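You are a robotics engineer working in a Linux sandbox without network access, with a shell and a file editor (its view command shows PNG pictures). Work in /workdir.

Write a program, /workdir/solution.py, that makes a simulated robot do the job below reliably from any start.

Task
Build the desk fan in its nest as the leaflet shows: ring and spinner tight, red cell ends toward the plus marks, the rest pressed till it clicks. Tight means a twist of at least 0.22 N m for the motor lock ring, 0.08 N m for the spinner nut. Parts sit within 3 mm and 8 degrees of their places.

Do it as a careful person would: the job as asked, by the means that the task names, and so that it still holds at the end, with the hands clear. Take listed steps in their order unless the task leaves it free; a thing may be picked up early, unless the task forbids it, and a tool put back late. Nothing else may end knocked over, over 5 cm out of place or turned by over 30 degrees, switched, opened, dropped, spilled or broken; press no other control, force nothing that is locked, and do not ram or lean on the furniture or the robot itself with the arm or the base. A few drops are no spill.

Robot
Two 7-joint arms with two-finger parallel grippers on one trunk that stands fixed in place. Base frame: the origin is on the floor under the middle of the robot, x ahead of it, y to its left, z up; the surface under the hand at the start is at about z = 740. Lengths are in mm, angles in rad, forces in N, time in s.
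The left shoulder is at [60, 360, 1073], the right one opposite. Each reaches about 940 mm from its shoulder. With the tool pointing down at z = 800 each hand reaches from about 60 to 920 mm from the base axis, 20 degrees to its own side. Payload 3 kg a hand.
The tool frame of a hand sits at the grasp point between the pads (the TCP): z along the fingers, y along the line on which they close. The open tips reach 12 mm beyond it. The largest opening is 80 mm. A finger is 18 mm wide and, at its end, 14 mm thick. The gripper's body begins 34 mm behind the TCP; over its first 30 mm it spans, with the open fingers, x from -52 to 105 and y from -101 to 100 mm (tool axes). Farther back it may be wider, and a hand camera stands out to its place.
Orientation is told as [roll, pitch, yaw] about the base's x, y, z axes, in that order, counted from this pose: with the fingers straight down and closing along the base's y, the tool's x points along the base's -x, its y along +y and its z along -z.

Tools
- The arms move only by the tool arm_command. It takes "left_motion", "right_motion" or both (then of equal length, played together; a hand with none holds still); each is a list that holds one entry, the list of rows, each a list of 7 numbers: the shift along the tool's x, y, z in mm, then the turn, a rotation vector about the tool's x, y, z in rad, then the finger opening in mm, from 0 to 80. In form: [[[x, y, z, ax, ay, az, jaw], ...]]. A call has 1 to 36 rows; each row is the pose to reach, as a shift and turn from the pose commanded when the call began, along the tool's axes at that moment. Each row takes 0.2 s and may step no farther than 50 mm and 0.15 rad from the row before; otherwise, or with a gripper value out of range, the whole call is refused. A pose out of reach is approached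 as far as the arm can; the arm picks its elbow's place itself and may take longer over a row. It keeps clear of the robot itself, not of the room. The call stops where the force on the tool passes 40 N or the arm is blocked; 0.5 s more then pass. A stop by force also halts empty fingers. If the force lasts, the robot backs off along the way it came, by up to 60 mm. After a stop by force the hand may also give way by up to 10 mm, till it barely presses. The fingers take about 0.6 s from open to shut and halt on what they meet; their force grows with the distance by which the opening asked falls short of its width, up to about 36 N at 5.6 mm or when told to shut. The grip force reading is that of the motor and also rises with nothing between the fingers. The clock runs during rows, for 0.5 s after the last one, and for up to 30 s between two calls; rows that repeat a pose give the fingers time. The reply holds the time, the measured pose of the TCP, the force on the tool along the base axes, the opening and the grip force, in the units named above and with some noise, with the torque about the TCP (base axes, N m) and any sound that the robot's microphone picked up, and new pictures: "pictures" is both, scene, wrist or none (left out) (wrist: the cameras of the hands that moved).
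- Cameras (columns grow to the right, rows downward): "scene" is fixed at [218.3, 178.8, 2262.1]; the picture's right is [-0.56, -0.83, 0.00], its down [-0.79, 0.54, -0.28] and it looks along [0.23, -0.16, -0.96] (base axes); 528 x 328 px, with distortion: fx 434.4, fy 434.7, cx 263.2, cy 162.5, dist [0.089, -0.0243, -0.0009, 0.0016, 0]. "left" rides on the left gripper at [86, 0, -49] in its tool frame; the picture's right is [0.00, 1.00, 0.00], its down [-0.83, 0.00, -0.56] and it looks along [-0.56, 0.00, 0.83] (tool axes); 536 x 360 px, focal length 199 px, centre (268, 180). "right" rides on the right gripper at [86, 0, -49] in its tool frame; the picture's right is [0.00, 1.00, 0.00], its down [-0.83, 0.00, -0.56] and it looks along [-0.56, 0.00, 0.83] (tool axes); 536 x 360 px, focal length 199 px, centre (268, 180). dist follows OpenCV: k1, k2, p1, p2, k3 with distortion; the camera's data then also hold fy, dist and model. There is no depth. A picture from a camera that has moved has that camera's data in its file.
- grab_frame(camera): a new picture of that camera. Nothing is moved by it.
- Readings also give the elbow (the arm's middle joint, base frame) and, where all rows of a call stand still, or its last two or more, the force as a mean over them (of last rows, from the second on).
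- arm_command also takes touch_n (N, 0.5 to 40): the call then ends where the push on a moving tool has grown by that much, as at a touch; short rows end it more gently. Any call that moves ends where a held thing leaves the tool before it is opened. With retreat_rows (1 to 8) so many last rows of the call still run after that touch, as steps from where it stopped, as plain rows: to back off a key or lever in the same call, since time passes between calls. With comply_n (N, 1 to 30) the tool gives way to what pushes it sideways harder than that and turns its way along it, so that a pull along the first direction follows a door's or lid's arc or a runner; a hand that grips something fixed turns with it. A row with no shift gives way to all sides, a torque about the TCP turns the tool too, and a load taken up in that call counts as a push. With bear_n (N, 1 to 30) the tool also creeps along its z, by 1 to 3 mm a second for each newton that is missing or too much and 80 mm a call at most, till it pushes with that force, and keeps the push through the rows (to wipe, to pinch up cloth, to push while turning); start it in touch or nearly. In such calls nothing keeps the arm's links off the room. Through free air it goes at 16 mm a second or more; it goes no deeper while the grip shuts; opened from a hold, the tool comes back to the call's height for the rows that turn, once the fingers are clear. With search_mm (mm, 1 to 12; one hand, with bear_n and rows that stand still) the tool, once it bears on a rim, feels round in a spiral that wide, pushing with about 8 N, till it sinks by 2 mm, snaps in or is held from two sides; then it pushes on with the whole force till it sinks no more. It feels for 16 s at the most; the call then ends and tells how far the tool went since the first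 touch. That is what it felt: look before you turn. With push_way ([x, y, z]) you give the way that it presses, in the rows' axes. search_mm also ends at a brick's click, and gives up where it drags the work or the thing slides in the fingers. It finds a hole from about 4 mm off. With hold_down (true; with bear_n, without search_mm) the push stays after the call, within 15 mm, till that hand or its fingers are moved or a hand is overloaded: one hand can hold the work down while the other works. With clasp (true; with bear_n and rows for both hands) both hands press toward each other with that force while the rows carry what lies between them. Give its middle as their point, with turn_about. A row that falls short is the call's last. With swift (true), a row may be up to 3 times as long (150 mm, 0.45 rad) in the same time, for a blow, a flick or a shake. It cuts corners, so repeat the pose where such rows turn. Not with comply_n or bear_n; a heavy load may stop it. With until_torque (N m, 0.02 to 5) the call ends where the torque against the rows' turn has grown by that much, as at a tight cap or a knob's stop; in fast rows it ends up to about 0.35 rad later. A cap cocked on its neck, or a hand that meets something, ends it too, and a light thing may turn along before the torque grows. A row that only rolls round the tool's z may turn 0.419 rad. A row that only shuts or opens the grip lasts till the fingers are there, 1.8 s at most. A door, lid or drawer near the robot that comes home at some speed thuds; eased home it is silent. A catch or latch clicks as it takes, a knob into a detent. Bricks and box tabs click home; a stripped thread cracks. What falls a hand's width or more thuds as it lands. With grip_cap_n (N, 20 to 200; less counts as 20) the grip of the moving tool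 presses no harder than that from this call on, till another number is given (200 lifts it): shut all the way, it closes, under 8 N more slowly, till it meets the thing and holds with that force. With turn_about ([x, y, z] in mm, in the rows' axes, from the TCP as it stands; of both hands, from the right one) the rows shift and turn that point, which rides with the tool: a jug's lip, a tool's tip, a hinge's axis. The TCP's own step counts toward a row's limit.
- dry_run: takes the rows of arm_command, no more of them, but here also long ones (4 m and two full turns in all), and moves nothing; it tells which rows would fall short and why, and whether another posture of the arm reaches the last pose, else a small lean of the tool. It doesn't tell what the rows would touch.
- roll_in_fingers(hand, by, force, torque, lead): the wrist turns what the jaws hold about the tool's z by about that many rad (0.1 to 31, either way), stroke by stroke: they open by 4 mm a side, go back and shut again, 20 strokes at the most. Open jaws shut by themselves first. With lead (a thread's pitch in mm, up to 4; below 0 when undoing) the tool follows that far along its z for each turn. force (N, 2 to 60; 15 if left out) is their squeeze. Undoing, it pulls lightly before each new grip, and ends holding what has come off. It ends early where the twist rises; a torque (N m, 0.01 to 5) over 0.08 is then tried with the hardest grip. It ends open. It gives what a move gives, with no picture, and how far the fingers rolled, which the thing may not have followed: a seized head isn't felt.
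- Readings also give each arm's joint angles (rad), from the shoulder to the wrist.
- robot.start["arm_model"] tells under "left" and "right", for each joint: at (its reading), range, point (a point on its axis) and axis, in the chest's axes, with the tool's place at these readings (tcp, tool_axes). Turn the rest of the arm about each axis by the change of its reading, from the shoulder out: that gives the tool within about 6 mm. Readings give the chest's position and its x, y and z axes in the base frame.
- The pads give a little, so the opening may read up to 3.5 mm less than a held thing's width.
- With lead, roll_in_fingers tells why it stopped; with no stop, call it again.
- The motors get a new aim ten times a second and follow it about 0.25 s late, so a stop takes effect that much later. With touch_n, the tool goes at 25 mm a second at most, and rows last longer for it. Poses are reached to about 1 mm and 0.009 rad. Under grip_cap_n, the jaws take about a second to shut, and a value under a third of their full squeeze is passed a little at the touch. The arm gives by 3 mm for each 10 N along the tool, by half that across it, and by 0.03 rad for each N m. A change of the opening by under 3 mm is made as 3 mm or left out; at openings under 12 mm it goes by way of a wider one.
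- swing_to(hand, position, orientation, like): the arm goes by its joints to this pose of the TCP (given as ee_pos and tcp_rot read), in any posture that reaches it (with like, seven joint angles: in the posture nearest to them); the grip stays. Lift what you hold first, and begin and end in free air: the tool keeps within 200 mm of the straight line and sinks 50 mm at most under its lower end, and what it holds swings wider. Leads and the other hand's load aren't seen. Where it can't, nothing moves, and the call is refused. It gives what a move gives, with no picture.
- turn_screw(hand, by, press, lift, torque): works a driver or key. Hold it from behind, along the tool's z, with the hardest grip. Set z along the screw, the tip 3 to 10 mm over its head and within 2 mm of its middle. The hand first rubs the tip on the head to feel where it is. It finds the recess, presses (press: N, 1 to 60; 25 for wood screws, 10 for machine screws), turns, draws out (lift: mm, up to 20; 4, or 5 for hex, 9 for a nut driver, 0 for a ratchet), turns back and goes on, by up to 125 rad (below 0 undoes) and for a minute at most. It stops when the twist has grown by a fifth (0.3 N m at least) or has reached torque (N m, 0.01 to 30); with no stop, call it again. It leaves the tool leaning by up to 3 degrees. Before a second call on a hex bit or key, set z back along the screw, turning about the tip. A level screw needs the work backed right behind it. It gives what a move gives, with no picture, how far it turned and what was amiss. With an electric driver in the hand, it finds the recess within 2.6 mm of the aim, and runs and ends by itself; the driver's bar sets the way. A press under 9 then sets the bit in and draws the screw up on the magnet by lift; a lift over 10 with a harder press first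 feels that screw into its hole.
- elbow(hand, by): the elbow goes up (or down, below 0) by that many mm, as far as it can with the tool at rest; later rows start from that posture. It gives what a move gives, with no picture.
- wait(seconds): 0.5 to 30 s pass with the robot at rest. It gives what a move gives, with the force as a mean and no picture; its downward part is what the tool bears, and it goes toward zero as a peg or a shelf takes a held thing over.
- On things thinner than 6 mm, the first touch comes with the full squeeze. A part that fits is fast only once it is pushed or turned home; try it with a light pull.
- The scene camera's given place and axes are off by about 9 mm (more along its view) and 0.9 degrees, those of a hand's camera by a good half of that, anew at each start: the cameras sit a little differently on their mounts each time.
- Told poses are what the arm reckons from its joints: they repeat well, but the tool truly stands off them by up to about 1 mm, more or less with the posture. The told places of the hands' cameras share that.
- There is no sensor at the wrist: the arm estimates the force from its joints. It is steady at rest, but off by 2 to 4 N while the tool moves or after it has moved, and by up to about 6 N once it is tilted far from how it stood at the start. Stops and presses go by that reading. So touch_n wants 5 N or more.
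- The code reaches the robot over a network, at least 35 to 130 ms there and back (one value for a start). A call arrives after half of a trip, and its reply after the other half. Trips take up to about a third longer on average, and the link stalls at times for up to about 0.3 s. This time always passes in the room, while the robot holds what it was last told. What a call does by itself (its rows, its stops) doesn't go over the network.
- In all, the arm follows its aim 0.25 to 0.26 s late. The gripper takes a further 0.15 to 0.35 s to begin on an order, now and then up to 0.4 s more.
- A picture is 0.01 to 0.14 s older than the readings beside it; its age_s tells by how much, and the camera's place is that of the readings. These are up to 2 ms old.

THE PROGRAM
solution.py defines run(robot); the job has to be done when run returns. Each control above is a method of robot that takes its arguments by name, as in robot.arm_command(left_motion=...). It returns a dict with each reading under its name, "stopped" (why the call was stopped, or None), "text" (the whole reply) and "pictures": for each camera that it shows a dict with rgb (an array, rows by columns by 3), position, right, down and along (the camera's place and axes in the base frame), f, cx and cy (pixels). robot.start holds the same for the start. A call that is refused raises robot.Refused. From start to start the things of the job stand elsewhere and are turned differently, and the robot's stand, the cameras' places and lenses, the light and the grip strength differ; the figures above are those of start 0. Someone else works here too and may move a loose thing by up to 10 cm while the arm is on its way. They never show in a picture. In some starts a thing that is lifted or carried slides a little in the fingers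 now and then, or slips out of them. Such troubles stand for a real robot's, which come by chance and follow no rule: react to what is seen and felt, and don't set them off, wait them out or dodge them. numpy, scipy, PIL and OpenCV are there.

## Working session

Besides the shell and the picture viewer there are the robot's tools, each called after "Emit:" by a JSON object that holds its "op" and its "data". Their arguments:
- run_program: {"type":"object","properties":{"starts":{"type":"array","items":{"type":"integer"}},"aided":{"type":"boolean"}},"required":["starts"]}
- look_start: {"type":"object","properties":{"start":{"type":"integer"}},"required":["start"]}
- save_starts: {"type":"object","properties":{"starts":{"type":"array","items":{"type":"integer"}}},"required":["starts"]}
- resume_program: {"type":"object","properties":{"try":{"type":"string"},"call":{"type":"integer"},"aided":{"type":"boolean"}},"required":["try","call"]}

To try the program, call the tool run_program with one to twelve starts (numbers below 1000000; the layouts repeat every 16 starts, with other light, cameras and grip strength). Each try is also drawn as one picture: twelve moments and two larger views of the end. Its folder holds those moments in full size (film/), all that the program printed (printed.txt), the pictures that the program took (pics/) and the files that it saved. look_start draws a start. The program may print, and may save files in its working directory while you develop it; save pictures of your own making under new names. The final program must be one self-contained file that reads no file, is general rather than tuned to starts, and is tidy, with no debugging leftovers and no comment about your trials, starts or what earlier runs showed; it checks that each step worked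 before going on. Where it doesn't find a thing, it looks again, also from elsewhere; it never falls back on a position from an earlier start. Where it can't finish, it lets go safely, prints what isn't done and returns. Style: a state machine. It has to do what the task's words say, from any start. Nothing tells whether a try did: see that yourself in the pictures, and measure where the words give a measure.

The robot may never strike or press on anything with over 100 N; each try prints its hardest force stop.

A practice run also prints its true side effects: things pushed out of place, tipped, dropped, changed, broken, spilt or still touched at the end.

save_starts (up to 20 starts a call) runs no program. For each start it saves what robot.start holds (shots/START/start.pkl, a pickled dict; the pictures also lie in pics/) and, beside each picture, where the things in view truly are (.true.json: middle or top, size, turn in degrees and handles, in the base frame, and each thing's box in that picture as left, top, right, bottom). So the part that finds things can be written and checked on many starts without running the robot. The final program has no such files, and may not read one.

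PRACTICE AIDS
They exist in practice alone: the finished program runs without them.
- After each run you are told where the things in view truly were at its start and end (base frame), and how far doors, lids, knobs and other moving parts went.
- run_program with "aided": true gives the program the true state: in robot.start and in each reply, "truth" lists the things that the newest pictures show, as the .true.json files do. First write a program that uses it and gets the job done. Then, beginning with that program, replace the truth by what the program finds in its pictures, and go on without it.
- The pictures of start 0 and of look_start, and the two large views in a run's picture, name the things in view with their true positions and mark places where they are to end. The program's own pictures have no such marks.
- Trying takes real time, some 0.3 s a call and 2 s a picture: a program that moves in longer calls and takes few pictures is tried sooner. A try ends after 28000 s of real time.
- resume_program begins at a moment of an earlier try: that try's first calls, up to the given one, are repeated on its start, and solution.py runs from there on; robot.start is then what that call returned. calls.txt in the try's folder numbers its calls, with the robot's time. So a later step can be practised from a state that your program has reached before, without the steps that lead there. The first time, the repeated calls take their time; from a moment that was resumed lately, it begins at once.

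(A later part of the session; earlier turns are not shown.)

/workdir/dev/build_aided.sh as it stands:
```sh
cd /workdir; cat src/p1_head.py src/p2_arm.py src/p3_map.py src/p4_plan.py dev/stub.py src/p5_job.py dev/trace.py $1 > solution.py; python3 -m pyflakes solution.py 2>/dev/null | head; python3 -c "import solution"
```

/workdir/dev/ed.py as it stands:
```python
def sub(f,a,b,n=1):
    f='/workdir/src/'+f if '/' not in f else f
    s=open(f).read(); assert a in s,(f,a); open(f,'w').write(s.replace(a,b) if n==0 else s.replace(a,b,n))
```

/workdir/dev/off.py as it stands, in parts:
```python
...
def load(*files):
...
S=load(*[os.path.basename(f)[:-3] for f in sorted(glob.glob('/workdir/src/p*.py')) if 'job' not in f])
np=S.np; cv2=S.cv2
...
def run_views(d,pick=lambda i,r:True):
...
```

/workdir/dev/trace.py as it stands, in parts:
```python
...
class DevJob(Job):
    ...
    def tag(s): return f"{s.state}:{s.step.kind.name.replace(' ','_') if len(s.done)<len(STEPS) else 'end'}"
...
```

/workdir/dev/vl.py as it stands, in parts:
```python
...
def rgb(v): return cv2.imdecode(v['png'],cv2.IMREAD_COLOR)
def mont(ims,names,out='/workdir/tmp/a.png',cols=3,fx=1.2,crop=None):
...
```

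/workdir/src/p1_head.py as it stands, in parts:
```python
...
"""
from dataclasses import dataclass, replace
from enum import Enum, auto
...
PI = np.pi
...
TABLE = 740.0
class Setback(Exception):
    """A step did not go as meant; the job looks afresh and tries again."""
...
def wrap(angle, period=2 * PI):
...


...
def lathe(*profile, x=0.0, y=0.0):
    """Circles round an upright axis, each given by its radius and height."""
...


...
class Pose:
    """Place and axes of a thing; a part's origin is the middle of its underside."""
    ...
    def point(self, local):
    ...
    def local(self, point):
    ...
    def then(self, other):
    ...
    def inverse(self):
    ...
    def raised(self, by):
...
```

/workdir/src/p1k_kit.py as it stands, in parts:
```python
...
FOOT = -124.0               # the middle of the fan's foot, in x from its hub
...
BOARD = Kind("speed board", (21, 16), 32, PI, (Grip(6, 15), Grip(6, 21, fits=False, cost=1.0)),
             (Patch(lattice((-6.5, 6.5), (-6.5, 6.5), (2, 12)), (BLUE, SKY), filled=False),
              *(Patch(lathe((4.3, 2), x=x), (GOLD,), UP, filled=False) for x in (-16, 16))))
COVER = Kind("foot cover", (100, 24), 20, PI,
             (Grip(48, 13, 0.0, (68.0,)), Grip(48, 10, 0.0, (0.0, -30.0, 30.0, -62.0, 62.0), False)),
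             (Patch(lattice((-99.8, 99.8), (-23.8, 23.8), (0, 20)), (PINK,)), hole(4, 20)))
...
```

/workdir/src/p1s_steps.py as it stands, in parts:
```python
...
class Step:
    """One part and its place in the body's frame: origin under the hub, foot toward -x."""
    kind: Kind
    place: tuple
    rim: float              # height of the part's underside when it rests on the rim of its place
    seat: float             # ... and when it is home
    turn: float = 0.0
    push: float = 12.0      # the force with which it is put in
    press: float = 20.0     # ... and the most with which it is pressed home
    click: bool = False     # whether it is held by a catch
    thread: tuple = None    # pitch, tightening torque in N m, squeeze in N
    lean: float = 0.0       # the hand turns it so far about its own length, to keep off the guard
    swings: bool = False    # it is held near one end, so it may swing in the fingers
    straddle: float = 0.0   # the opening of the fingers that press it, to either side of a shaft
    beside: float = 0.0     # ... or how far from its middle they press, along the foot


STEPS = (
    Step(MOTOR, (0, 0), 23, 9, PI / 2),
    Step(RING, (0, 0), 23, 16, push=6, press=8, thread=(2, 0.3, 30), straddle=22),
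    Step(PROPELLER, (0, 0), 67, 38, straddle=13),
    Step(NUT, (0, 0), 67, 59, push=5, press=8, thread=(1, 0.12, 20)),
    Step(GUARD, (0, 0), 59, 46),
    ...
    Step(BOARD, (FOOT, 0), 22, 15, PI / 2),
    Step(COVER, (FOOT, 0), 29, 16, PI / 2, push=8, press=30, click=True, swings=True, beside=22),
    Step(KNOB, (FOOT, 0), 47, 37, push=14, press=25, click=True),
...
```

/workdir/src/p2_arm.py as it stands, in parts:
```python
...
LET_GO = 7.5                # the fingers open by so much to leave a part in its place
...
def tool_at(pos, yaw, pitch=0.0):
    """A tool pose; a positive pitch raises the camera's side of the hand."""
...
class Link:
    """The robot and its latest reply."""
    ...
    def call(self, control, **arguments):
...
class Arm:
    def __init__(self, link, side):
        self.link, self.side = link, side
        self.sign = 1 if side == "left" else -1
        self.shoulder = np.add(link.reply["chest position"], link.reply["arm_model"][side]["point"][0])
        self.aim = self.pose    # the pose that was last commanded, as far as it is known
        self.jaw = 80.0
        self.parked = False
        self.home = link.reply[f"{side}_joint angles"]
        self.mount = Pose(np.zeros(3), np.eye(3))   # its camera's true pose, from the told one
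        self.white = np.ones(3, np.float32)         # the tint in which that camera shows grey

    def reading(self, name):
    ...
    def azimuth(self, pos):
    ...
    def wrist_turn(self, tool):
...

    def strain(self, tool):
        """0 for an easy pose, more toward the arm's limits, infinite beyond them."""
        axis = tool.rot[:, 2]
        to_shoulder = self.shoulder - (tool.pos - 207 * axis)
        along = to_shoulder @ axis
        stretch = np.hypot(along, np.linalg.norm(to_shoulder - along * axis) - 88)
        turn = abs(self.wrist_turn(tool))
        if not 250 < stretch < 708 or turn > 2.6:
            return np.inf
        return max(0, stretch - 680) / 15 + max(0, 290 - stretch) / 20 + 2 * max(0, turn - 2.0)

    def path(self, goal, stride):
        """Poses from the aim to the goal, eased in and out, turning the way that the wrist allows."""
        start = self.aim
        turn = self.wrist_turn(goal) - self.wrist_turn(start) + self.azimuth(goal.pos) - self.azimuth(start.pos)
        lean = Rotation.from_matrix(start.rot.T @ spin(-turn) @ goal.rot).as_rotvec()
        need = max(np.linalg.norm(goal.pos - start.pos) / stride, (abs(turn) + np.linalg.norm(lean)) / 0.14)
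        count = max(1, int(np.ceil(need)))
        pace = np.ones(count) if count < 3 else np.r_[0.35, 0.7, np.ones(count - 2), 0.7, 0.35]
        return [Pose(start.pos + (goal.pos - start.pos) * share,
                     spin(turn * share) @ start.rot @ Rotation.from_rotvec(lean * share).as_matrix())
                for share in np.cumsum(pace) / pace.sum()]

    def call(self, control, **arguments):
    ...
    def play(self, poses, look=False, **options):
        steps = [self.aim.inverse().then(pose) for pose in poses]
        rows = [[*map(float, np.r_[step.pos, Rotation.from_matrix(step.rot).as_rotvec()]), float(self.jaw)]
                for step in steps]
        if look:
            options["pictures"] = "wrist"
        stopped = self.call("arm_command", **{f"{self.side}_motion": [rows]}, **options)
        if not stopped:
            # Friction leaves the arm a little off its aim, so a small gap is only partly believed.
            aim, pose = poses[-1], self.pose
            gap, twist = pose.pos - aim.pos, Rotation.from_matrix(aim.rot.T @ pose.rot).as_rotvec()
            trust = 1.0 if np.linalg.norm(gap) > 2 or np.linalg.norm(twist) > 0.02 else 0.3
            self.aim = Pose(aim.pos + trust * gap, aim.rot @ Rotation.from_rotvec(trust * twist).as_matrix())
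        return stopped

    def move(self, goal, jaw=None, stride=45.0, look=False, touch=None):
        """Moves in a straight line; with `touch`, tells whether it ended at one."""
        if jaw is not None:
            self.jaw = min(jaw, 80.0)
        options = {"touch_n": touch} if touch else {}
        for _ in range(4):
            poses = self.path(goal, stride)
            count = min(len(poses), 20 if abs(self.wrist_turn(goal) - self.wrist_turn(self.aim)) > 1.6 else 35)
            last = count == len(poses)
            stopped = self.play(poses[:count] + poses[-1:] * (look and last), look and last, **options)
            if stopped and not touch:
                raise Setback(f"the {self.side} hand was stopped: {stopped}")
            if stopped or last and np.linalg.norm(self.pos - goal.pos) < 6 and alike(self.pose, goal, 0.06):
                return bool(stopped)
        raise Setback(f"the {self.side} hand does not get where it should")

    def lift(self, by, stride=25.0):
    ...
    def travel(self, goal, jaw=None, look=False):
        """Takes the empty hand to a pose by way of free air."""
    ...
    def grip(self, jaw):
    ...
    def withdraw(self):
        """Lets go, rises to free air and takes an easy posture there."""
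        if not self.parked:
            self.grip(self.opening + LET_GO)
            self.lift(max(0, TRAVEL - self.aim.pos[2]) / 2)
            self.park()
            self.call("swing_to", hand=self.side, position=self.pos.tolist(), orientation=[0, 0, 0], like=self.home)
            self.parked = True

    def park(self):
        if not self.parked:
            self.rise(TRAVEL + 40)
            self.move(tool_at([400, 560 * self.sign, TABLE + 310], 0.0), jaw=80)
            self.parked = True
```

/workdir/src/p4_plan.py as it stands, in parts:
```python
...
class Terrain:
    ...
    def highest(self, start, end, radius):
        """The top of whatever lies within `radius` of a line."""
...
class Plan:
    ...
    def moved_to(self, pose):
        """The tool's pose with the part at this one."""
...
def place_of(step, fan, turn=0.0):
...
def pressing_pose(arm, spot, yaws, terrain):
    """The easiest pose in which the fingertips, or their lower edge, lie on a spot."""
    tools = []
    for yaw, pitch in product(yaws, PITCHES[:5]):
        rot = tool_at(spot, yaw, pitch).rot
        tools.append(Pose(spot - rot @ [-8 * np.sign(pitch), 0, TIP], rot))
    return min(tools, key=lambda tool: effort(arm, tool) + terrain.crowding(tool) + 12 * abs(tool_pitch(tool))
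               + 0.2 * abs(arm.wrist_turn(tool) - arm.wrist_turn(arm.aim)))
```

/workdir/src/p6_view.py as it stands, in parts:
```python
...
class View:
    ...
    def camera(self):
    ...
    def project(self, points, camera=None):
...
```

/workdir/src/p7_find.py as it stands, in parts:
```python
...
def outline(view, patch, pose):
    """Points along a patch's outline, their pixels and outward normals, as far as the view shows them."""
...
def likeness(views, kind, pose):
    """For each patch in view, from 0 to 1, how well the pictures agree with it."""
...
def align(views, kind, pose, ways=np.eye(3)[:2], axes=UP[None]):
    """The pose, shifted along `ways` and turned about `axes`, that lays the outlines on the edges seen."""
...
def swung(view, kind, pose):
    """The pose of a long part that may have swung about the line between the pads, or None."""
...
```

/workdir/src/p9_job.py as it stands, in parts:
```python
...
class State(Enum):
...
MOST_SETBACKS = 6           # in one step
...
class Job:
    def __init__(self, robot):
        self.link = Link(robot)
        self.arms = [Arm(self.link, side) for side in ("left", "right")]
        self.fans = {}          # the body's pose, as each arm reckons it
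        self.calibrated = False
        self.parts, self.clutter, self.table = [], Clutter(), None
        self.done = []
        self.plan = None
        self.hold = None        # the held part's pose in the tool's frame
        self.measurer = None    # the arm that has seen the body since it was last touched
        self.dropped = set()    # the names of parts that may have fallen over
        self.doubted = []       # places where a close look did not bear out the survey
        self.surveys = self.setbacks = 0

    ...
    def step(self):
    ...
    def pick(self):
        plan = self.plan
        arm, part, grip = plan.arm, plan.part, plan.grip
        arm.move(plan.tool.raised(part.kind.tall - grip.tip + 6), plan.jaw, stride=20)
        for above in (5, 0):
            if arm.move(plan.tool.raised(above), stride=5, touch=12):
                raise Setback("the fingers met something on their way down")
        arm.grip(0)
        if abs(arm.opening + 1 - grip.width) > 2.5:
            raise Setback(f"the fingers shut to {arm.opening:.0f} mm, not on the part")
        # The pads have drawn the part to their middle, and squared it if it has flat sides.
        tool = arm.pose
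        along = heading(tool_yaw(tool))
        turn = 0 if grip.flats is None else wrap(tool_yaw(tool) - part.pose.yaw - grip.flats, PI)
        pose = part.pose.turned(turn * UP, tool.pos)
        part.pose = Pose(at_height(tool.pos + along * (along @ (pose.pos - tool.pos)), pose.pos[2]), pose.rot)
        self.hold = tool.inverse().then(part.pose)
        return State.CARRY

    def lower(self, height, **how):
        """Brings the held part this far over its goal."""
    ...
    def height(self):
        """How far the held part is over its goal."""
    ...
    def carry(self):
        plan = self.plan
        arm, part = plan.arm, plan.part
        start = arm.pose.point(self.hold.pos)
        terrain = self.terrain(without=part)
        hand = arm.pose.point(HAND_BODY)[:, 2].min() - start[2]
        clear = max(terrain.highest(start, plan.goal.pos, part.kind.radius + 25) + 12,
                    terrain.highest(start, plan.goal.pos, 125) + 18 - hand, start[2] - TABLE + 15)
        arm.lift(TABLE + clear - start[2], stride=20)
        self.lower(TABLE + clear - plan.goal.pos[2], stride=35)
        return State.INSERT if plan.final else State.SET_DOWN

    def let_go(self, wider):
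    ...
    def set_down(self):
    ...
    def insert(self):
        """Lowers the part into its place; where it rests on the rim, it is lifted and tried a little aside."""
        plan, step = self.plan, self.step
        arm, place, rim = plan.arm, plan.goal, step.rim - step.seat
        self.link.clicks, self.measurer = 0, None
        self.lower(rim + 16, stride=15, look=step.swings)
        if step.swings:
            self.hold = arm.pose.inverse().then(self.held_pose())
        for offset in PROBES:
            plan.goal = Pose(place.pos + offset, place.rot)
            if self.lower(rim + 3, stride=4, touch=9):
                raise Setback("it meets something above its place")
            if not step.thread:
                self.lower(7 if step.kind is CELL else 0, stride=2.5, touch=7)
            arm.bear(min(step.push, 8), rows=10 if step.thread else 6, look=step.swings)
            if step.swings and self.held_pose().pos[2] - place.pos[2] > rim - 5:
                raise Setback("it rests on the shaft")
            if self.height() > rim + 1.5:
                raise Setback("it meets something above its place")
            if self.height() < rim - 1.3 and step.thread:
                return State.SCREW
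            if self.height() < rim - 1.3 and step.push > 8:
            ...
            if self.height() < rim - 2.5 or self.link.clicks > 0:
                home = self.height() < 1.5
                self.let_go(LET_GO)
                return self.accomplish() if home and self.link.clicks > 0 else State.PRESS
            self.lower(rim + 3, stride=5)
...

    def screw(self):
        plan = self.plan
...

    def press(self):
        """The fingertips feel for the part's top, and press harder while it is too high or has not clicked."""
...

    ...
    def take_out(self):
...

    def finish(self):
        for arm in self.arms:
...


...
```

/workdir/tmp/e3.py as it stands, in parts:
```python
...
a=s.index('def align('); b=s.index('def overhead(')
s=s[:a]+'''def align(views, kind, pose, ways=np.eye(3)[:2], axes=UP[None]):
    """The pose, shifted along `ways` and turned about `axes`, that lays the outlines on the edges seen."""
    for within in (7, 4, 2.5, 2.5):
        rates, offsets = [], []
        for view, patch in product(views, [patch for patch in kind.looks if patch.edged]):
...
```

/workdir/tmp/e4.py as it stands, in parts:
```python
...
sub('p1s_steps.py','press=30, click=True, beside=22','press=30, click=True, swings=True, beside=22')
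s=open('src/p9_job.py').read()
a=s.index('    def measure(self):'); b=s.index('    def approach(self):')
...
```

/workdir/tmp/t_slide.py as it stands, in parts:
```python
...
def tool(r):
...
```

```bash
cd /workdir && cat tmp/t_cov.py | head -40; python3 - <<'E'
import pickle
s=pickle.load(open('shots/0/start.pkl','rb'))
for h in('left','right'): print(h,s['arm_model'][h]['range'])
E
cat > tmp/t_cv2.py <<'E'
import sys; sys.path.insert(0,'dev')
from off import *
ims=[];names=[]
for d in sys.argv[1:]:
    A,V=run_views(d,lambda i,r:r['tag'] in('insert:foot_cover','measure:foot_cover'))
    for v in V[:6]:
        im=v.rgb.astype(np.uint8).copy()
        tr={t['name']:t for t in v.truth}
        if v.rec['hold'] is not None:
            p0=v.tool.then(S.Pose(*v.rec['hold'])); p=S.swung(v,S.COVER,p0)
            for patch in S.COVER.looks:
                for q in S.outline(v,patch,p)[1]: cv2.circle(im,tuple(np.rint(q*8).astype(int)),6,(255,255,0),-1,cv2.LINE_AA,3)
            print(d,v.tag,np.round(p0.pos,1),'->',np.round(p.pos,1),'slope %.3f yaw %.3f'%(p.rot[2,0],p.yaw),[(n[-5:],tr[n]['centre'],tr[n]['tilt'],tr[n]['yaw'],tr[n]['foot_top_z']) for n in('foot cover','speed board') if n in tr])
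        else: print(d,v.tag,[(n[-5:],tr[n]['centre'],tr[n]['tilt'],tr[n]['yaw'],tr[n]['foot_top_z']) for n in('desk fan body','speed board') if n in tr])
        ims.append(im); names.append(d[4:]+v.tag)
mont(ims[:9],names[:9],cols=3,fx=1)
E
python3 tmp/t_cv2.py 016_start14 016_start19 016_start29
```

```text
import sys; sys.path.insert(0,'dev')
from off import *
from scipy.spatial.transform import Rotation as Rot
ims=[];names=[]
for d in RUNS:
    A,V=run_views(d,lambda i,r:r['tag'] in('pick:foot_cover','insert:foot_cover') and r['hold'] is not None or r['tag']=='pick:foot_cover')
    for v in V:
        t=[t for t in v.truth if 'cover' in t['name']][0]
        if v.rec['hold'] is not None: pose=v.tool.then(S.Pose(*v.rec['hold']))
        else: pose=true_pose(t)
        if v.tool.local(pose.pos)[0]<40: continue
        p=S.swung(v,S.COVER,pose)
        if p is None: print(d,v.tag,'none'); continue
        top=lambda q:v.tool.local(q.point([0,0,20]))
        print(d,v.tag[:4],np.round(top(p)-top(pose),2),np.round(Rot.from_matrix(p.rot@pose.rot.T).as_rotvec()@v.tool.rot,3),'z',round(p.pos[2],1),t['centre'][2]-10,np.round(S.likeness([v],S.COVER,p),2))
        im=v.rgb.astype(np.uint8).copy()
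        for patch in S.COVER.looks:
            for q in S.outline(v,patch,p)[1]: cv2.circle(im,tuple(np.rint(q*8).astype(int)),6,(255,255,0),-1,cv2.LINE_AA,3)
        ims.append(im); names.append(d+v.tag)
mont(ims[:6],names,cols=2,fx=1.2)
left [[-2.86234, 2.86234], [-1.72788, 1.72788], [-2.86234, 2.86234], [0.10472, 3.03687], [-2.86234, 2.86234], [-0.57596, 3.12414], [-3.64774, 2.07694]]
right [[-2.86234, 2.86234], [-1.72788, 1.72788], [-2.86234, 2.86234], [0.10472, 3.03687], [-2.86234, 2.86234], [-0.57596, 3.12414], [-3.64774, 2.07694]]
016_start14 measure:foot_cover [(' body', [648.0, 29.0, 773.0], 0, -90.0, [746.0, 799.0]), ('board', [561.0, 30.0, 771.0], 0, -90.0, [755.0, 787.0])]
016_start14 insert:foot_cover [561.6  29.7 784.1] -> [561.4  29.6 784.9] slope 0.008 yaw 1.560 [('cover', [562.0, 29.0, 794.0], 0, -91.0, [784.0, 804.0]), ('board', [561.0, 30.0, 771.0], 0, -90.0, [755.0, 787.0])]
016_start14 insert:foot_cover [560.8  27.4 759.6] -> [561.1  29.9 772.7] slope 0.169 yaw 1.561 [('cover', [561.0, 28.0, 783.0], 10, -90.0, [756.0, 810.0]), ('board', [561.0, 31.0, 771.0], 0, -90.0, [755.0, 787.0])]
016_start14 measure:foot_cover [(' body', [648.0, 30.0, 773.0], 0, -90.0, [746.0, 799.0]), ('board', [561.0, 31.0, 771.0], 0, -90.0, [755.0, 787.0])]
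016_start14 insert:foot_cover [561.7  30.5 785.4] -> [562.2  30.3 785.5] slope -0.004 yaw 1.565 [('cover', [562.0, 30.0, 795.0], 0, -90.0, [785.0, 806.0]), ('board', [561.0, 31.0, 771.0], 0, -90.0, [755.0, 787.0])]
016_start14 insert:foot_cover [562.8  27.  764.6] -> [562.3  29.5 778.9] slope 0.200 yaw 1.564 [('cover', [562.0, 27.0, 788.0], 12, -90.0, [758.0, 819.0]), ('board', [561.0, 31.0, 771.0], 0, -90.0, [755.0, 787.0])]
016_start19 measure:foot_cover [(' body', [698.0, -19.0, 773.0], 0, -90.0, [746.0, 799.0]), ('board', [612.0, -19.0, 771.0], 0, 90.0, [755.0, 787.0])]
016_start19 insert:foot_cover [611.7 -17.9 785. ] -> [611.6 -18.1 784.8] slope -0.000 yaw 1.579 [('cover', [611.0, -19.0, 795.0], 0, -90.0, [784.0, 805.0]), ('board', [612.0, -19.0, 771.0], 0, 90.0, [755.0, 787.0])]
016_start19 insert:foot_cover [611.7 -18.1 756.8] -> [611.9 -18.  757.1] slope 0.005 yaw 1.576 [('cover', [612.0, -19.0, 767.0], 0, -90.0, [757.0, 778.0]), ('board', [612.0, -19.0, 771.0], 0, 90.0, [755.0, 787.0])]
016_start29 measure:foot_cover [(' body', [698.0, 80.0, 773.0], 0, -90.0, [746.0, 799.0]), ('board', [611.0, 81.0, 771.0], 0, -91.0, [755.0, 787.0])]
016_start29 insert:foot_cover [611.3  80.6 784.3] -> [610.6  79.9 783.4] slope -0.005 yaw 1.567 [('cover', [611.0, 80.0, 794.0], 0, -90.0, [784.0, 804.0]), ('board', [611.0, 81.0, 771.0], 0, -91.0, [755.0, 787.0])]
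016_start29 insert:foot_cover [611.2  80.  756.3] -> [611.6  80.8 756.8] slope 0.007 yaw 1.564 [('cover', [612.0, 80.0, 767.0], 1, -90.0, [756.0, 778.0]), ('board', [612.0, 81.0, 771.0], 0, -91.0, [755.0, 787.0])]
```

View /workdir/tmp/a.png

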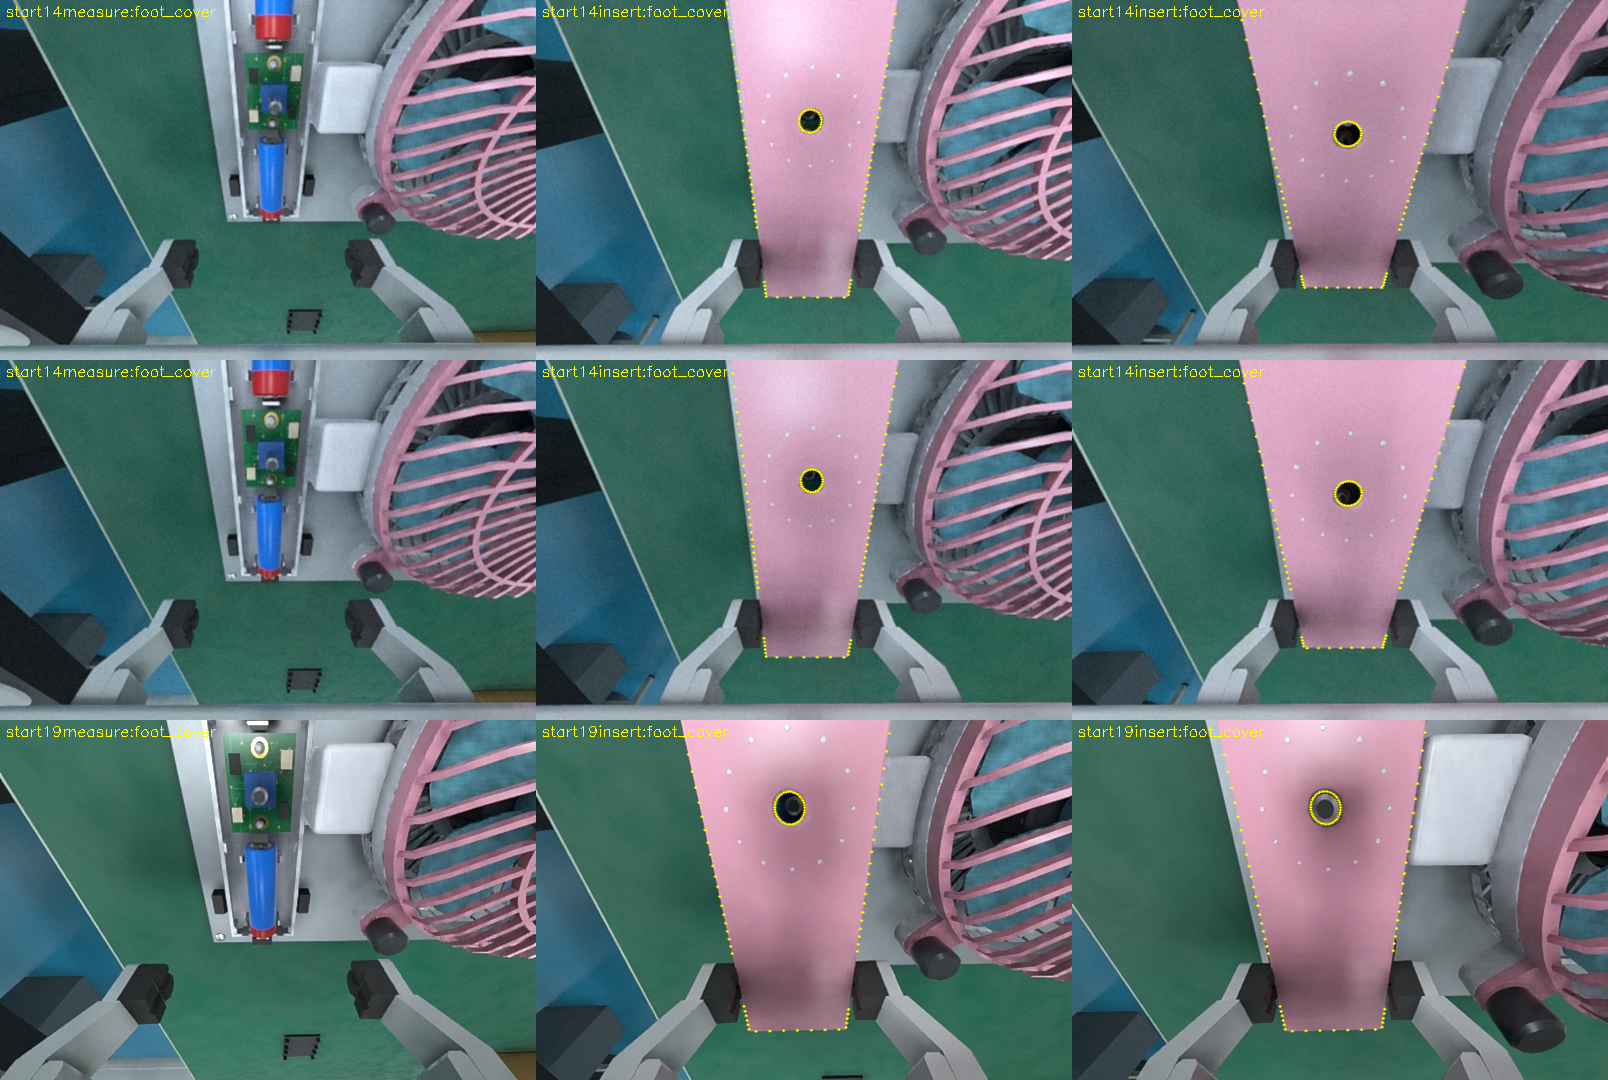

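```bash
cd /workdir && cat > tmp/t_cv3.py <<'E'
import sys; sys.path.insert(0,'dev')
from off import *
ims=[];names=[]
def crop(v,p,half,size=260,g=0.75):
    c=v.project(p); s=half*v.focal/v.camera.local(p)[2]; k=size/2/s
    im=cv2.warpAffine(v.rgb.astype(np.uint8),np.array([[1/k,0,c[0]-s],[0,1/k,c[1]-s]]),(size,size),flags=cv2.INTER_CUBIC|cv2.WARP_INVERSE_MAP)
    im=(255*(im/255.)**g).astype(np.uint8)
    def draw(P,col):
        for q in v.project(P): cv2.circle(im,tuple(np.rint((q-c+s)*k*8).astype(int)),8,col,-1,cv2.LINE_AA,3)
    return im,draw
for d in sys.argv[1:]:
    A,V=run_views(d,lambda i,r:r['tag'] in('insert:foot_cover','measure:foot_cover'))
    for v in V[:6]:
        if v.rec['hold'] is None:
            fan=S.Pose(*v.rec['fan']); b=S.align([v],S.BOARD,S.place_of(S.STEPS[12],fan))
            print(d,'f',v.focal,'board',np.round(b.pos,2),round(b.yaw,3),np.round(S.likeness([v],S.BOARD,b),2),np.round(v.camera.pos-b.pos))
            im,draw=crop(v,b.point([0,0,18]),24)
            for patch in S.BOARD.looks: draw(S.outline(v,patch,b)[0],(255,255,0))
            draw(b.point(S.lathe((3,32))[::2]),(255,0,0))
        else:
            p=S.swung(v,S.COVER,v.tool.then(S.Pose(*v.rec['hold']))); print('    hole',np.round(p.point([0,0,20]),2))
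            im,draw=crop(v,p.point([0,0,20]),7,g=0.5); draw(b.point(S.lathe((3,32))[::2]),(255,0,0))
        ims.append(im); names.append(d[4:]+v.tag[:4])
mont(ims,names,cols=6,fx=1)
E
python3 tmp/t_cv3.py 016_start14 016_start19 016_start29
```

```text
016_start14 f 199.3 board [561.62  29.4  755.  ] 1.562 [0.84 0.63 0.87] [ -4.  24. 127.]
    hole [561.41  29.43 804.87]
    hole [561.23  26.47 792.41]
016_start14 f 199.3 board [561.5   30.37 755.  ] 1.551 [0.85 0.63 0.96] [ -2.  23. 127.]
    hole [562.15  30.4  805.47]
    hole [562.11  25.5  798.47]
016_start19 f 199.3 board [611.83 -17.73 755.  ] 1.572 [0.9  0.66 0.42] [  2.   9. 113.]
    hole [611.52 -18.14 804.79]
    hole [611.87 -18.13 777.08]
016_start29 f 199.3 board [611.07  80.42 755.  ] 1.543 [0.88 0.82 0.94] [  1.  21. 129.]
    hole [610.51  79.97 803.4 ]
    hole [611.68  80.69 776.78]
```

View /workdir/tmp/a.png

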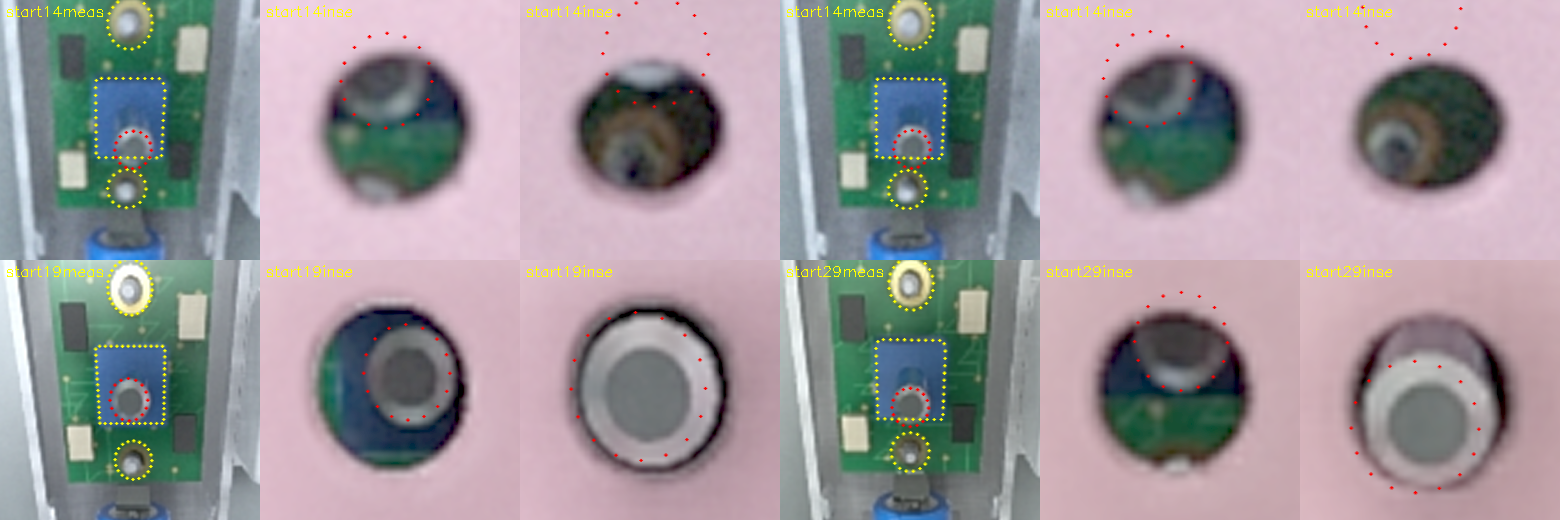

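```bash
cd /workdir && cat dev/build.sh && cat > tmp/exp_settle.py <<'E'

def run(robot):
    link=Link(robot); arms=[Arm(link,s) for s in('left','right')]
    arms[1].park(); a=arms[0]
    rng=np.random.default_rng(0)
    def raw(poses,**o):
        steps=[a.aim.inverse().then(p) for p in poses]
        rows=[[*map(float,np.r_[s.pos,Rotation.from_matrix(s.rot).as_rotvec()]),60.0] for s in steps]
        link.call('arm_command',left_motion=[rows],**o); a.aim=poses[-1]
    def err(g):
        p=a.pose; return np.r_[p.pos-g.pos,1000*Rotation.from_matrix(p.rot@g.rot.T).as_rotvec()]
    def show(t,g): print(t,np.round(err(g),1).tolist(),end=' | ')
    for pos,yaw in (((560,-40,900),-1.57),((685,30,930),-1.3),((620,200,900),-2.3),((535,130,920),0.0)):
        g=tool_at(pos,yaw,0.13 if yaw==-1.57 else 0)
        a.move(g.raised(70)); 
        for mode in ('side','redo','creep'):
            raw(a.path(g.raised(70),40)); raw(a.path(g.raised(16),15)); show('16',g.raised(16))
            raw(a.path(g.raised(3),4),touch_n=30); show('3',g.raised(3))
            c=g
            for i in range(3):
                e=err(g.raised(3)); c=Pose(c.pos-e[:3]*[1,1,0],Rotation.from_rotvec(-e[3:]/1000).as_matrix()@c.rot)
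                if mode=='side': raw([c.raised(3)]*2)
                elif mode=='redo': raw([c.raised(z) for z in(7,11,11,8,5,3)])
                else: raw([c.raised(z) for z in(5,4,3)])
                show(mode,g.raised(3))
            raw(a.path(c.raised(-1),2.5),touch_n=30); show('-1',g.raised(-1))
            raw(a.path(c.raised(-6),2.5),touch_n=30); show('-6',g.raised(-6)); print()
        print()
E
(cat src/p1_head.py src/p2_arm.py tmp/exp_settle.py) > solution.py
```

```text
cd /workdir; cat src/p*.py "$@" > solution.py; python3 -m pyflakes solution.py 2>/dev/null | head; python3 -c "import solution"
```

Emit:
{"op": "run_program", "data": {"starts": [14], "aided": true}}

```text
start 14: the program ran to its end; ended at 137 s after 101 calls; force stops 0; side effects: none; picture: runs/017_start14/film.png
truly, at the start (base frame, mm): fan motor middle [724.0, -381.0, 769.0], turned 32.0 degrees; fan propeller middle [847.0, -213.0, 750.0], turned 84.0 degrees; front guard middle [731.0, 274.0, 763.0], turned -179.0 degrees; speed board middle [521.0, -292.0, 756.0], turned -118.0 degrees; motor lock ring middle [453.0, -64.0, 750.0], turned 118.0 degrees; spinner nut middle [595.0, -123.0, 747.0], turned 159.0 degrees; centre cap middle [553.0, 203.0, 745.0], turned 62.0 degrees; retaining cap middle [836.0, 5.0, 746.0], turned -174.0 degrees; retaining cap middle [547.0, 263.0, 746.0], turned 37.0 degrees; retaining cap middle [490.0, 2.0, 746.0], turned -17.0 degrees; retaining cap middle [459.0, 111.0, 746.0], turned 40.0 degrees; battery cell middle [511.0, -149.0, 749.0], turned -44.0 degrees; battery cell middle [801.0, -341.0, 749.0], turned -62.0 degrees; foot cover middle [596.0, 451.0, 750.0], turned -40.0 degrees; speed knob middle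 [492.0, 234.0, 748.0], turned -118.0 degrees; desk fan cell holder middle [615.0, -315.0, 745.0], turned -90.0 degrees
truly, at the end (base frame, mm): fan motor middle [724.0, -381.0, 769.0], turned 32.0 degrees; fan propeller middle [847.0, -213.0, 750.0], turned 84.0 degrees; front guard middle [731.0, 274.0, 763.0], turned -179.0 degrees; speed board middle [521.0, -292.0, 756.0], turned -118.0 degrees; motor lock ring middle [453.0, -64.0, 750.0], turned 118.0 degrees; spinner nut middle [595.0, -123.0, 747.0], turned 159.0 degrees; centre cap middle [553.0, 203.0, 745.0], turned 62.0 degrees; retaining cap middle [836.0, 5.0, 746.0], turned -174.0 degrees; retaining cap middle [547.0, 263.0, 746.0], turned 37.0 degrees; retaining cap middle [490.0, 2.0, 746.0], turned -17.0 degrees; retaining cap middle [459.0, 111.0, 746.0], turned 40.0 degrees; battery cell middle [511.0, -149.0, 749.0], turned -44.0 degrees; battery cell middle [801.0, -341.0, 749.0], turned -62.0 degrees; foot cover middle [596.0, 451.0, 750.0], turned -40.0 degrees; speed knob middle [492.0, 234.0, 748.0], turned -118.0 degrees; desk fan body middle [648.0, 30.0, 773.0], turned -90.0 degrees
 -2.0, 7.7] | 

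16 [0.1, 0.0, -0.4, -1.9, -0.5, 3.0] | 3 [0.4, 0.2, -0.7, -1.9, -0.5, 3.0] | side [-0.7, 0.3, -0.5, -1.9, -0.5, 3.0] | side [0.2, -0.6, -0.1, 5.9, -2.5, -6.0] | side [0.2, 0.5, -0.3, -1.9, -0.5, 3.0] | -1 [0.3, 0.4, 0.3, -1.9, -0.5, 3.0] | -6 [0.2, 0.4, 0.0, -1.9, -0.5, 3.0] | 
16 [0.4, -0.1, -0.7, -1.9, -0.5, 3.0] | 3 [-0.1, -0.2, -0.4, -1.9, -0.5, 3.0] | redo [-0.1, 0.1, -0.2, -1.9, -0.5, 3.0] | redo [0.0, -0.2, -0.1, -1.9, -0.5, -6.0] | redo [0.3, -0.1, -0.1, 4.4, -0.9, 3.0] | -1 [0.3, 0.3, 0.3, 4.4, -0.9, 3.0] | -6 [0.2, 0.3, -0.3, 5.4, -0.6, 3.0] | 
16 [0.2, 0.0, -0.4, 4.4, -0.9, 3.0] | 3 [0.3, 0.1, -0.1, 4.4, -0.9, 3.0] | creep [-0.7, 0.2, -0.3, -4.4, 0.9, -5.0] | creep [0.3, -0.2, -0.4, -3.4, 1.1, 3.0] | creep [0.4, -0.1, -0.6, 5.9, -2.5, 3.0] | -1 [0.5, 0.0, -0.2, 5.4, -0.6, 3.0] | -6 [0.6, 0.3, -0.6, 5.4, -0.6, 3.0] | 

16 [0.2, -0.2, 0.3, -1.5, 1.3, 0.0] | 3 [0.1, 0.2, -0.5, -1.5, 1.3, 0.0] | side [0.1, 0.2, -0.3, -1.5, 1.3, 0.0] | side [0.1, 0.2, -0.3, -1.5, 1.3, 0.0] | side [0.1, -0.7, -0.5, 2.4, -4.8, -1.0] | -1 [-0.1, -0.5, 0.0, 2.4, -4.8, -1.0] | -6 [0.0, -0.6, 0.1, 2.4, -4.8, -1.0] | 
16 [0.1, 0.3, 0.4, 2.4, -4.8, -0.0] | 3 [0.1, 0.0, -0.4, 2.4, -4.8, -0.0] | redo [0.0, 0.3, 0.2, -3.9, 6.2, -0.0] | redo [0.3, -0.3, -0.4, 1.5, -1.3, 0.0] | redo [0.0, -0.1, 0.3, 1.5, -1.3, 0.0] | -1 [0.1, -0.2, -0.1, 1.5, -1.3, 0.0] | -6 [0.0, 0.4, 0.0, 1.5, -1.3, 0.0] | 
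16 [0.1, -0.2, 0.4, 1.5, -1.3, 0.0] | 3 [-0.1, -0.1, -0.5, 1.5, -1.3, 0.0] | creep [-0.2, 0.3, 0.3, 1.5, -1.3, 0.0] | creep [-0.2, 0.2, 0.3, 1.5, -1.3, 0.0] | creep [1.0, -0.1, 0.2, 1.5, -1.3, 0.0] | -1 [0.3, -0.3, 0.6, -3.7, 3.3, 0.0] | -6 [0.4, -0.3, 0.1, -2.4, 4.8, -0.0] | 

16 [0.0, -0.1, 0.3, 2.0, -2.0, 0.0] | 3 [0.2, 0.3, 0.2, 2.0, -2.0, 0.0] | side [0.0, -0.8, 0.2, 2.0, -2.0, 0.0] | side [-0.1, 0.4, 0.2, 2.0, -2.0, 0.0] | side [0.0, 0.4, 0.2, -7.0, 9.0, 0.0] | -1 [0.3, 0.3, 0.0, -7.0, 7.0, 0.0] | -6 [0.4, 0.3, 0.2, -5.0, 9.0, 0.0] | 
16 [-0.1, -0.3, 0.2, 2.0, 0.0, 0.0] | 3 [0.0, -0.2, 0.0, 2.0, 0.0, 0.0] | redo [-0.1, -0.1, -0.3, 2.0, 0.0, 0.0] | redo [-0.2, 0.1, 0.3, 2.0, 0.0, 0.0] | redo [0.6, -0.2, -0.1, -7.0, 2.0, 0.0] | -1 [0.7, -0.1, 0.1, -7.0, 2.0, 0.0] | -6 [0.7, -0.3, 0.0, -7.0, 2.0, 0.0] | 
16 [0.2, -0.2, -0.1, 1.0, 2.0, -0.0] | 3 [0.6, 0.2, -0.1, 1.0, 0.0, 0.0] | creep [-1.0, -0.5, 0.2, 1.0, 0.0, 0.0] | creep [0.4, 0.4, 0.4, 1.0, 0.0, 2.0] | creep [0.3, -0.8, 0.3, 1.0, 0.0, 0.0] | -1 [0.6, -0.6, 0.5, 0.0, 0.0, 2.0] | -6 [-0.3, -0.2, -0.1, 1.0, 0.0, 2.0] |
```

```bash
cd /workdir && python3 - <<'E'
import sys; sys.path.insert(0,'dev')
from ed import sub
A='src/p2_arm.py'
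sub(A,'''    def strain(self, tool):''','''    def turn_to(self, tool):
        """How far the wrist has to turn from the aim; its joint tells which way round it is wound."""
        wound = self.sign * (self.reading("joint angles")[6] + PI / 4)
        return self.wrist_turn(tool) - wound - wrap(self.wrist_turn(self.aim) - wound)

    def strain(self, tool):''')
sub(A,'turn = self.wrist_turn(goal) - self.wrist_turn(start) + self.azimuth(goal.pos)','turn = self.turn_to(goal) + self.azimuth(goal.pos)')
sub(A,'abs(self.wrist_turn(goal) - self.wrist_turn(self.aim)) > 1.6','abs(self.turn_to(goal)) > 1.6')
sub(A,"# Friction leaves the arm a little off its aim, so a small gap is only partly believed.","# The arm ends up to a millimetre off its aim, so a small gap is only partly believed.")
sub(A,'''            self.park()
            self.call("swing_to", hand=self.side, position=self.pos.tolist(), orientation=[0, 0, 0], like=self.home)
''','''            with suppress(Setback):     # a joint may be at its end; the swing frees it
                self.park()
            self.call("swing_to", hand=self.side, position=self.perch.tolist(), orientation=[0, 0, 0], like=self.home)
''')
sub(A,'self.move(tool_at([400, 560 * self.sign, TABLE + 310], 0.0), jaw=80)','self.move(tool_at(self.perch, 0.0), jaw=80)')
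sub(A,'''        self.parked = False
        self.home =''','''        self.perch = np.array([400, 560 * self.sign, TABLE + 310])      # where it is parked
        self.parked = False
        self.home =''')
sub('src/p1_head.py','from dataclasses','from contextlib import suppress\nfrom dataclasses')
sub('src/p4_plan.py','0.2 * abs(arm.wrist_turn(tool) - arm.wrist_turn(arm.aim))','0.2 * abs(arm.turn_to(tool))')
St='src/p1s_steps.py'
sub(St,'''    swings: bool''','''    shy: float = 0.0        # it comes down on a slant, from so far before its place, to pass the neck
    swings: bool''')
sub(St,'Step(COVER, (FOOT, 0), 29, 16, PI / 2, push=8, press=30, click=True, swings=True, beside=22)','Step(COVER, (FOOT - 0.4, 0), 29, 16, PI / 2, push=8, press=30, click=True, shy=3, swings=True, beside=22)')
J='src/p9_job.py'
sub(J,'''        self.lower(rim + 16, stride=15, look=step.swings)
''','''        plan.goal = Pose(place.pos - step.shy * self.fan.rot[:, 0], place.rot)
        self.lower(rim + 16, stride=15, look=step.swings)
''')
sub(J,'raise Setback("it rests on the shaft")','raise Setback("it has caught on something and swung in the fingers")')
sub(J,'''terrain.highest(start, plan.goal.pos, 125) + 18 - hand, start[2] - TABLE + 15)''','''terrain.highest(start, plan.goal.pos, 125) + 18 - hand, start[2] - TABLE + 15, 50)''')
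E
grep -n "take_out\|TAKE_OUT" src/p9_job.py
```

```text
18:    TAKE_OUT = auto()       # bring a part that has stuck back to the table
317:            return State.TAKE_OUT
329:    def take_out(self):
```

```bash
cd /workdir && python3 - <<'E'
import sys; sys.path.insert(0,'dev')
from ed import sub
J='src/p9_job.py'
sub(J,'''        self.measurer = None ''','''        self.resume = None      # the state that goes on with a part that was left in its place
        self.measurer = None ''')
sub(J,'''        self.hold = tool.inverse().then(part.pose)
        return State.CARRY''','''        plan.tool, self.hold, self.resume = tool, tool.inverse().then(part.pose), None
        return State.CARRY''')
sub(J,'''                home = self.height() < 1.5
                self.let_go(LET_GO)
''','''                home, self.resume = self.height() < 1.5, State.PRESS
                self.let_go(LET_GO)
''')
s=open(J).read()
a=s.index('    def screw(self):'); b=s.index('    def press(self):')
s=s[:a]+'''    def reach_round(self, tool):
        """Brings the open fingers down round the part that is in its place."""
        arm = self.plan.arm
        arm.travel(tool.raised(40), self.plan.grip.width + LET_GO)
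        if arm.move(tool, stride=5, touch=12):
            raise Setback("the fingers met something on their way down")

    def roll(self, by, **options):
        """Screws the part by this angle, and tells whether it has stopped at the twist that was asked."""
        arm = self.plan.arm
        lead, _, squeeze = self.step.thread
        centre = self.plan.moved_to(self.plan.goal)
        stopped = arm.call("roll_in_fingers", hand=arm.side, by=by, force=squeeze, lead=lead * np.sign(by), **options)
        arm.grip(self.plan.grip.width + 13)
        if stopped and by > 0 and "twist" not in stopped:
            raise Setback(stopped)
        arm.move(centre.raised(arm.pos[2] - centre.pos[2]))
        return bool(stopped)

    def screw(self):
        """The part counts as tight when the twist has been reached twice."""
        if self.hold is None:
            self.reach_round(self.plan.moved_to(self.plan.goal).raised(2))
        self.hold, self.resume, stops = None, State.SCREW, 0
        for _ in range(10):
            stops += self.roll(3 * PI, torque=self.step.thread[1])
            if stops == 2:
                self.plan.arm.lift(30, stride=12)
                return State.PRESS
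        self.plan.goal = self.plan.goal.raised(self.step.rim - self.step.seat - 2)
        return State.TAKE_OUT

'''+s[b:]
a=s.index('    def take_out(self):'); b=s.index('    def finish(self):')
s=s[:a]+'''    def take_out(self):
        plan, step = self.plan, self.step
        print(f"{step.kind.name}: it has stuck, and is taken out again")
        self.setbacks += 1
        if self.setbacks > MOST_SETBACKS:
            return State.FINISH
        if step.thread:
            self.reach_round(plan.moved_to(plan.goal))
            left = TABLE + step.rim - plan.goal.pos[2]
            for _ in range(int(left / step.thread[0] / 1.5) + 1):
                self.roll(-3 * PI)
            plan.goal = plan.goal.raised(left - 2)
        plan.tool, plan.goal, plan.part.pose = plan.moved_to(plan.goal), plan.part.pose, plan.goal
        plan.jaw, plan.final, self.resume = plan.grip.width + LET_GO, False, State.PICK
        return State.PICK

    def recover(self):
        plan = self.plan
        if self.hold is not None and plan.arm.opening > plan.grip.width - 4 and not self.resume:
            plan.goal, plan.final = plan.origin, False
            self.carry()
            self.set_down()
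        elif self.hold is not None:
            self.dropped.add(plan.part.kind.name)
        self.hold = None
        for arm in self.arms:
            arm.withdraw()
        if self.setbacks > MOST_SETBACKS:
            return State.FINISH
        return self.resume or (State.SURVEY if self.calibrated else State.LOCATE)

'''+s[b:]
open(J,'w').write(s)
E
sed -n '/def press/,/def finish/p' src/p9_job.py
```

```text
    def press(self):
        """The fingertips feel for the part's top, and press harder while it is too high or has not clicked."""
        plan, step = self.plan, self.step
        arm, fan = plan.arm, self.fans[plan.arm]
        terrain = self.terrain(without=plan.part)
        for side in (1, -1, 1):
            spot = fan.point([step.place[0], step.place[1] + side * step.beside, step.seat + step.kind.tall])
            tool = pressing_pose(arm, spot, (tool_yaw(arm.aim), fan.yaw), terrain)
            arm.travel(tool.raised(step.rim - step.seat + 8 if step.straddle else 22), jaw=step.straddle)
            arm.move(tool.raised(9), stride=7, touch=9)
            for force, rows in ((8, 10), (step.press, 8)):
                arm.bear(force, rows)
                high = arm.pos[2] - tool.pos[2]
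                home = abs(high) < 2.2 and (self.link.clicks > 0 or not step.click)
                if home or not -2.2 < high < step.rim - step.seat - 1.5:
                    break
            arm.lift(30, stride=12)
            if home:
                return self.accomplish()
            if high <= -2.2:
                raise Setback("it is not in its place")
        if high >= 2.2:
            plan.goal = plan.goal.raised(3 if step.swings else high)
            return State.TAKE_OUT
        print(f"{step.kind.name}: pressed home, but no click was heard")
        return self.accomplish()

    def accomplish(self):
        self.parts.remove(self.plan.part)
        self.done.append(self.step)
        self.plan, self.setbacks = None, 0
        return State.FINISH if len(self.done) == len(STEPS) else State.CHOOSE

    # Setbacks and the end

    def take_out(self):
        plan, step = self.plan, self.step
        print(f"{step.kind.name}: it has stuck, and is taken out again")
        self.setbacks += 1
        if self.setbacks > MOST_SETBACKS:
            return State.FINISH
        if step.thread:
            self.reach_round(plan.moved_to(plan.goal))
            left = TABLE + step.rim - plan.goal.pos[2]
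            for _ in range(int(left / step.thread[0] / 1.5) + 1):
                self.roll(-3 * PI)
            plan.goal = plan.goal.raised(left - 2)
        plan.tool, plan.goal, plan.part.pose = plan.moved_to(plan.goal), plan.part.pose, plan.goal
        plan.jaw, plan.final, self.resume = plan.grip.width + LET_GO, False, State.PICK
        return State.PICK

    def recover(self):
        plan = self.plan
        if self.hold is not None and plan.arm.opening > plan.grip.width - 4 and not self.resume:
            plan.goal, plan.final = plan.origin, False
            self.carry()
            self.set_down()
        elif self.hold is not None:
            self.dropped.add(plan.part.kind.name)
        self.hold = None
        for arm in self.arms:
            arm.withdraw()
        if self.setbacks > MOST_SETBACKS:
            return State.FINISH
        return self.resume or (State.SURVEY if self.calibrated else State.LOCATE)

    def finish(self):
```

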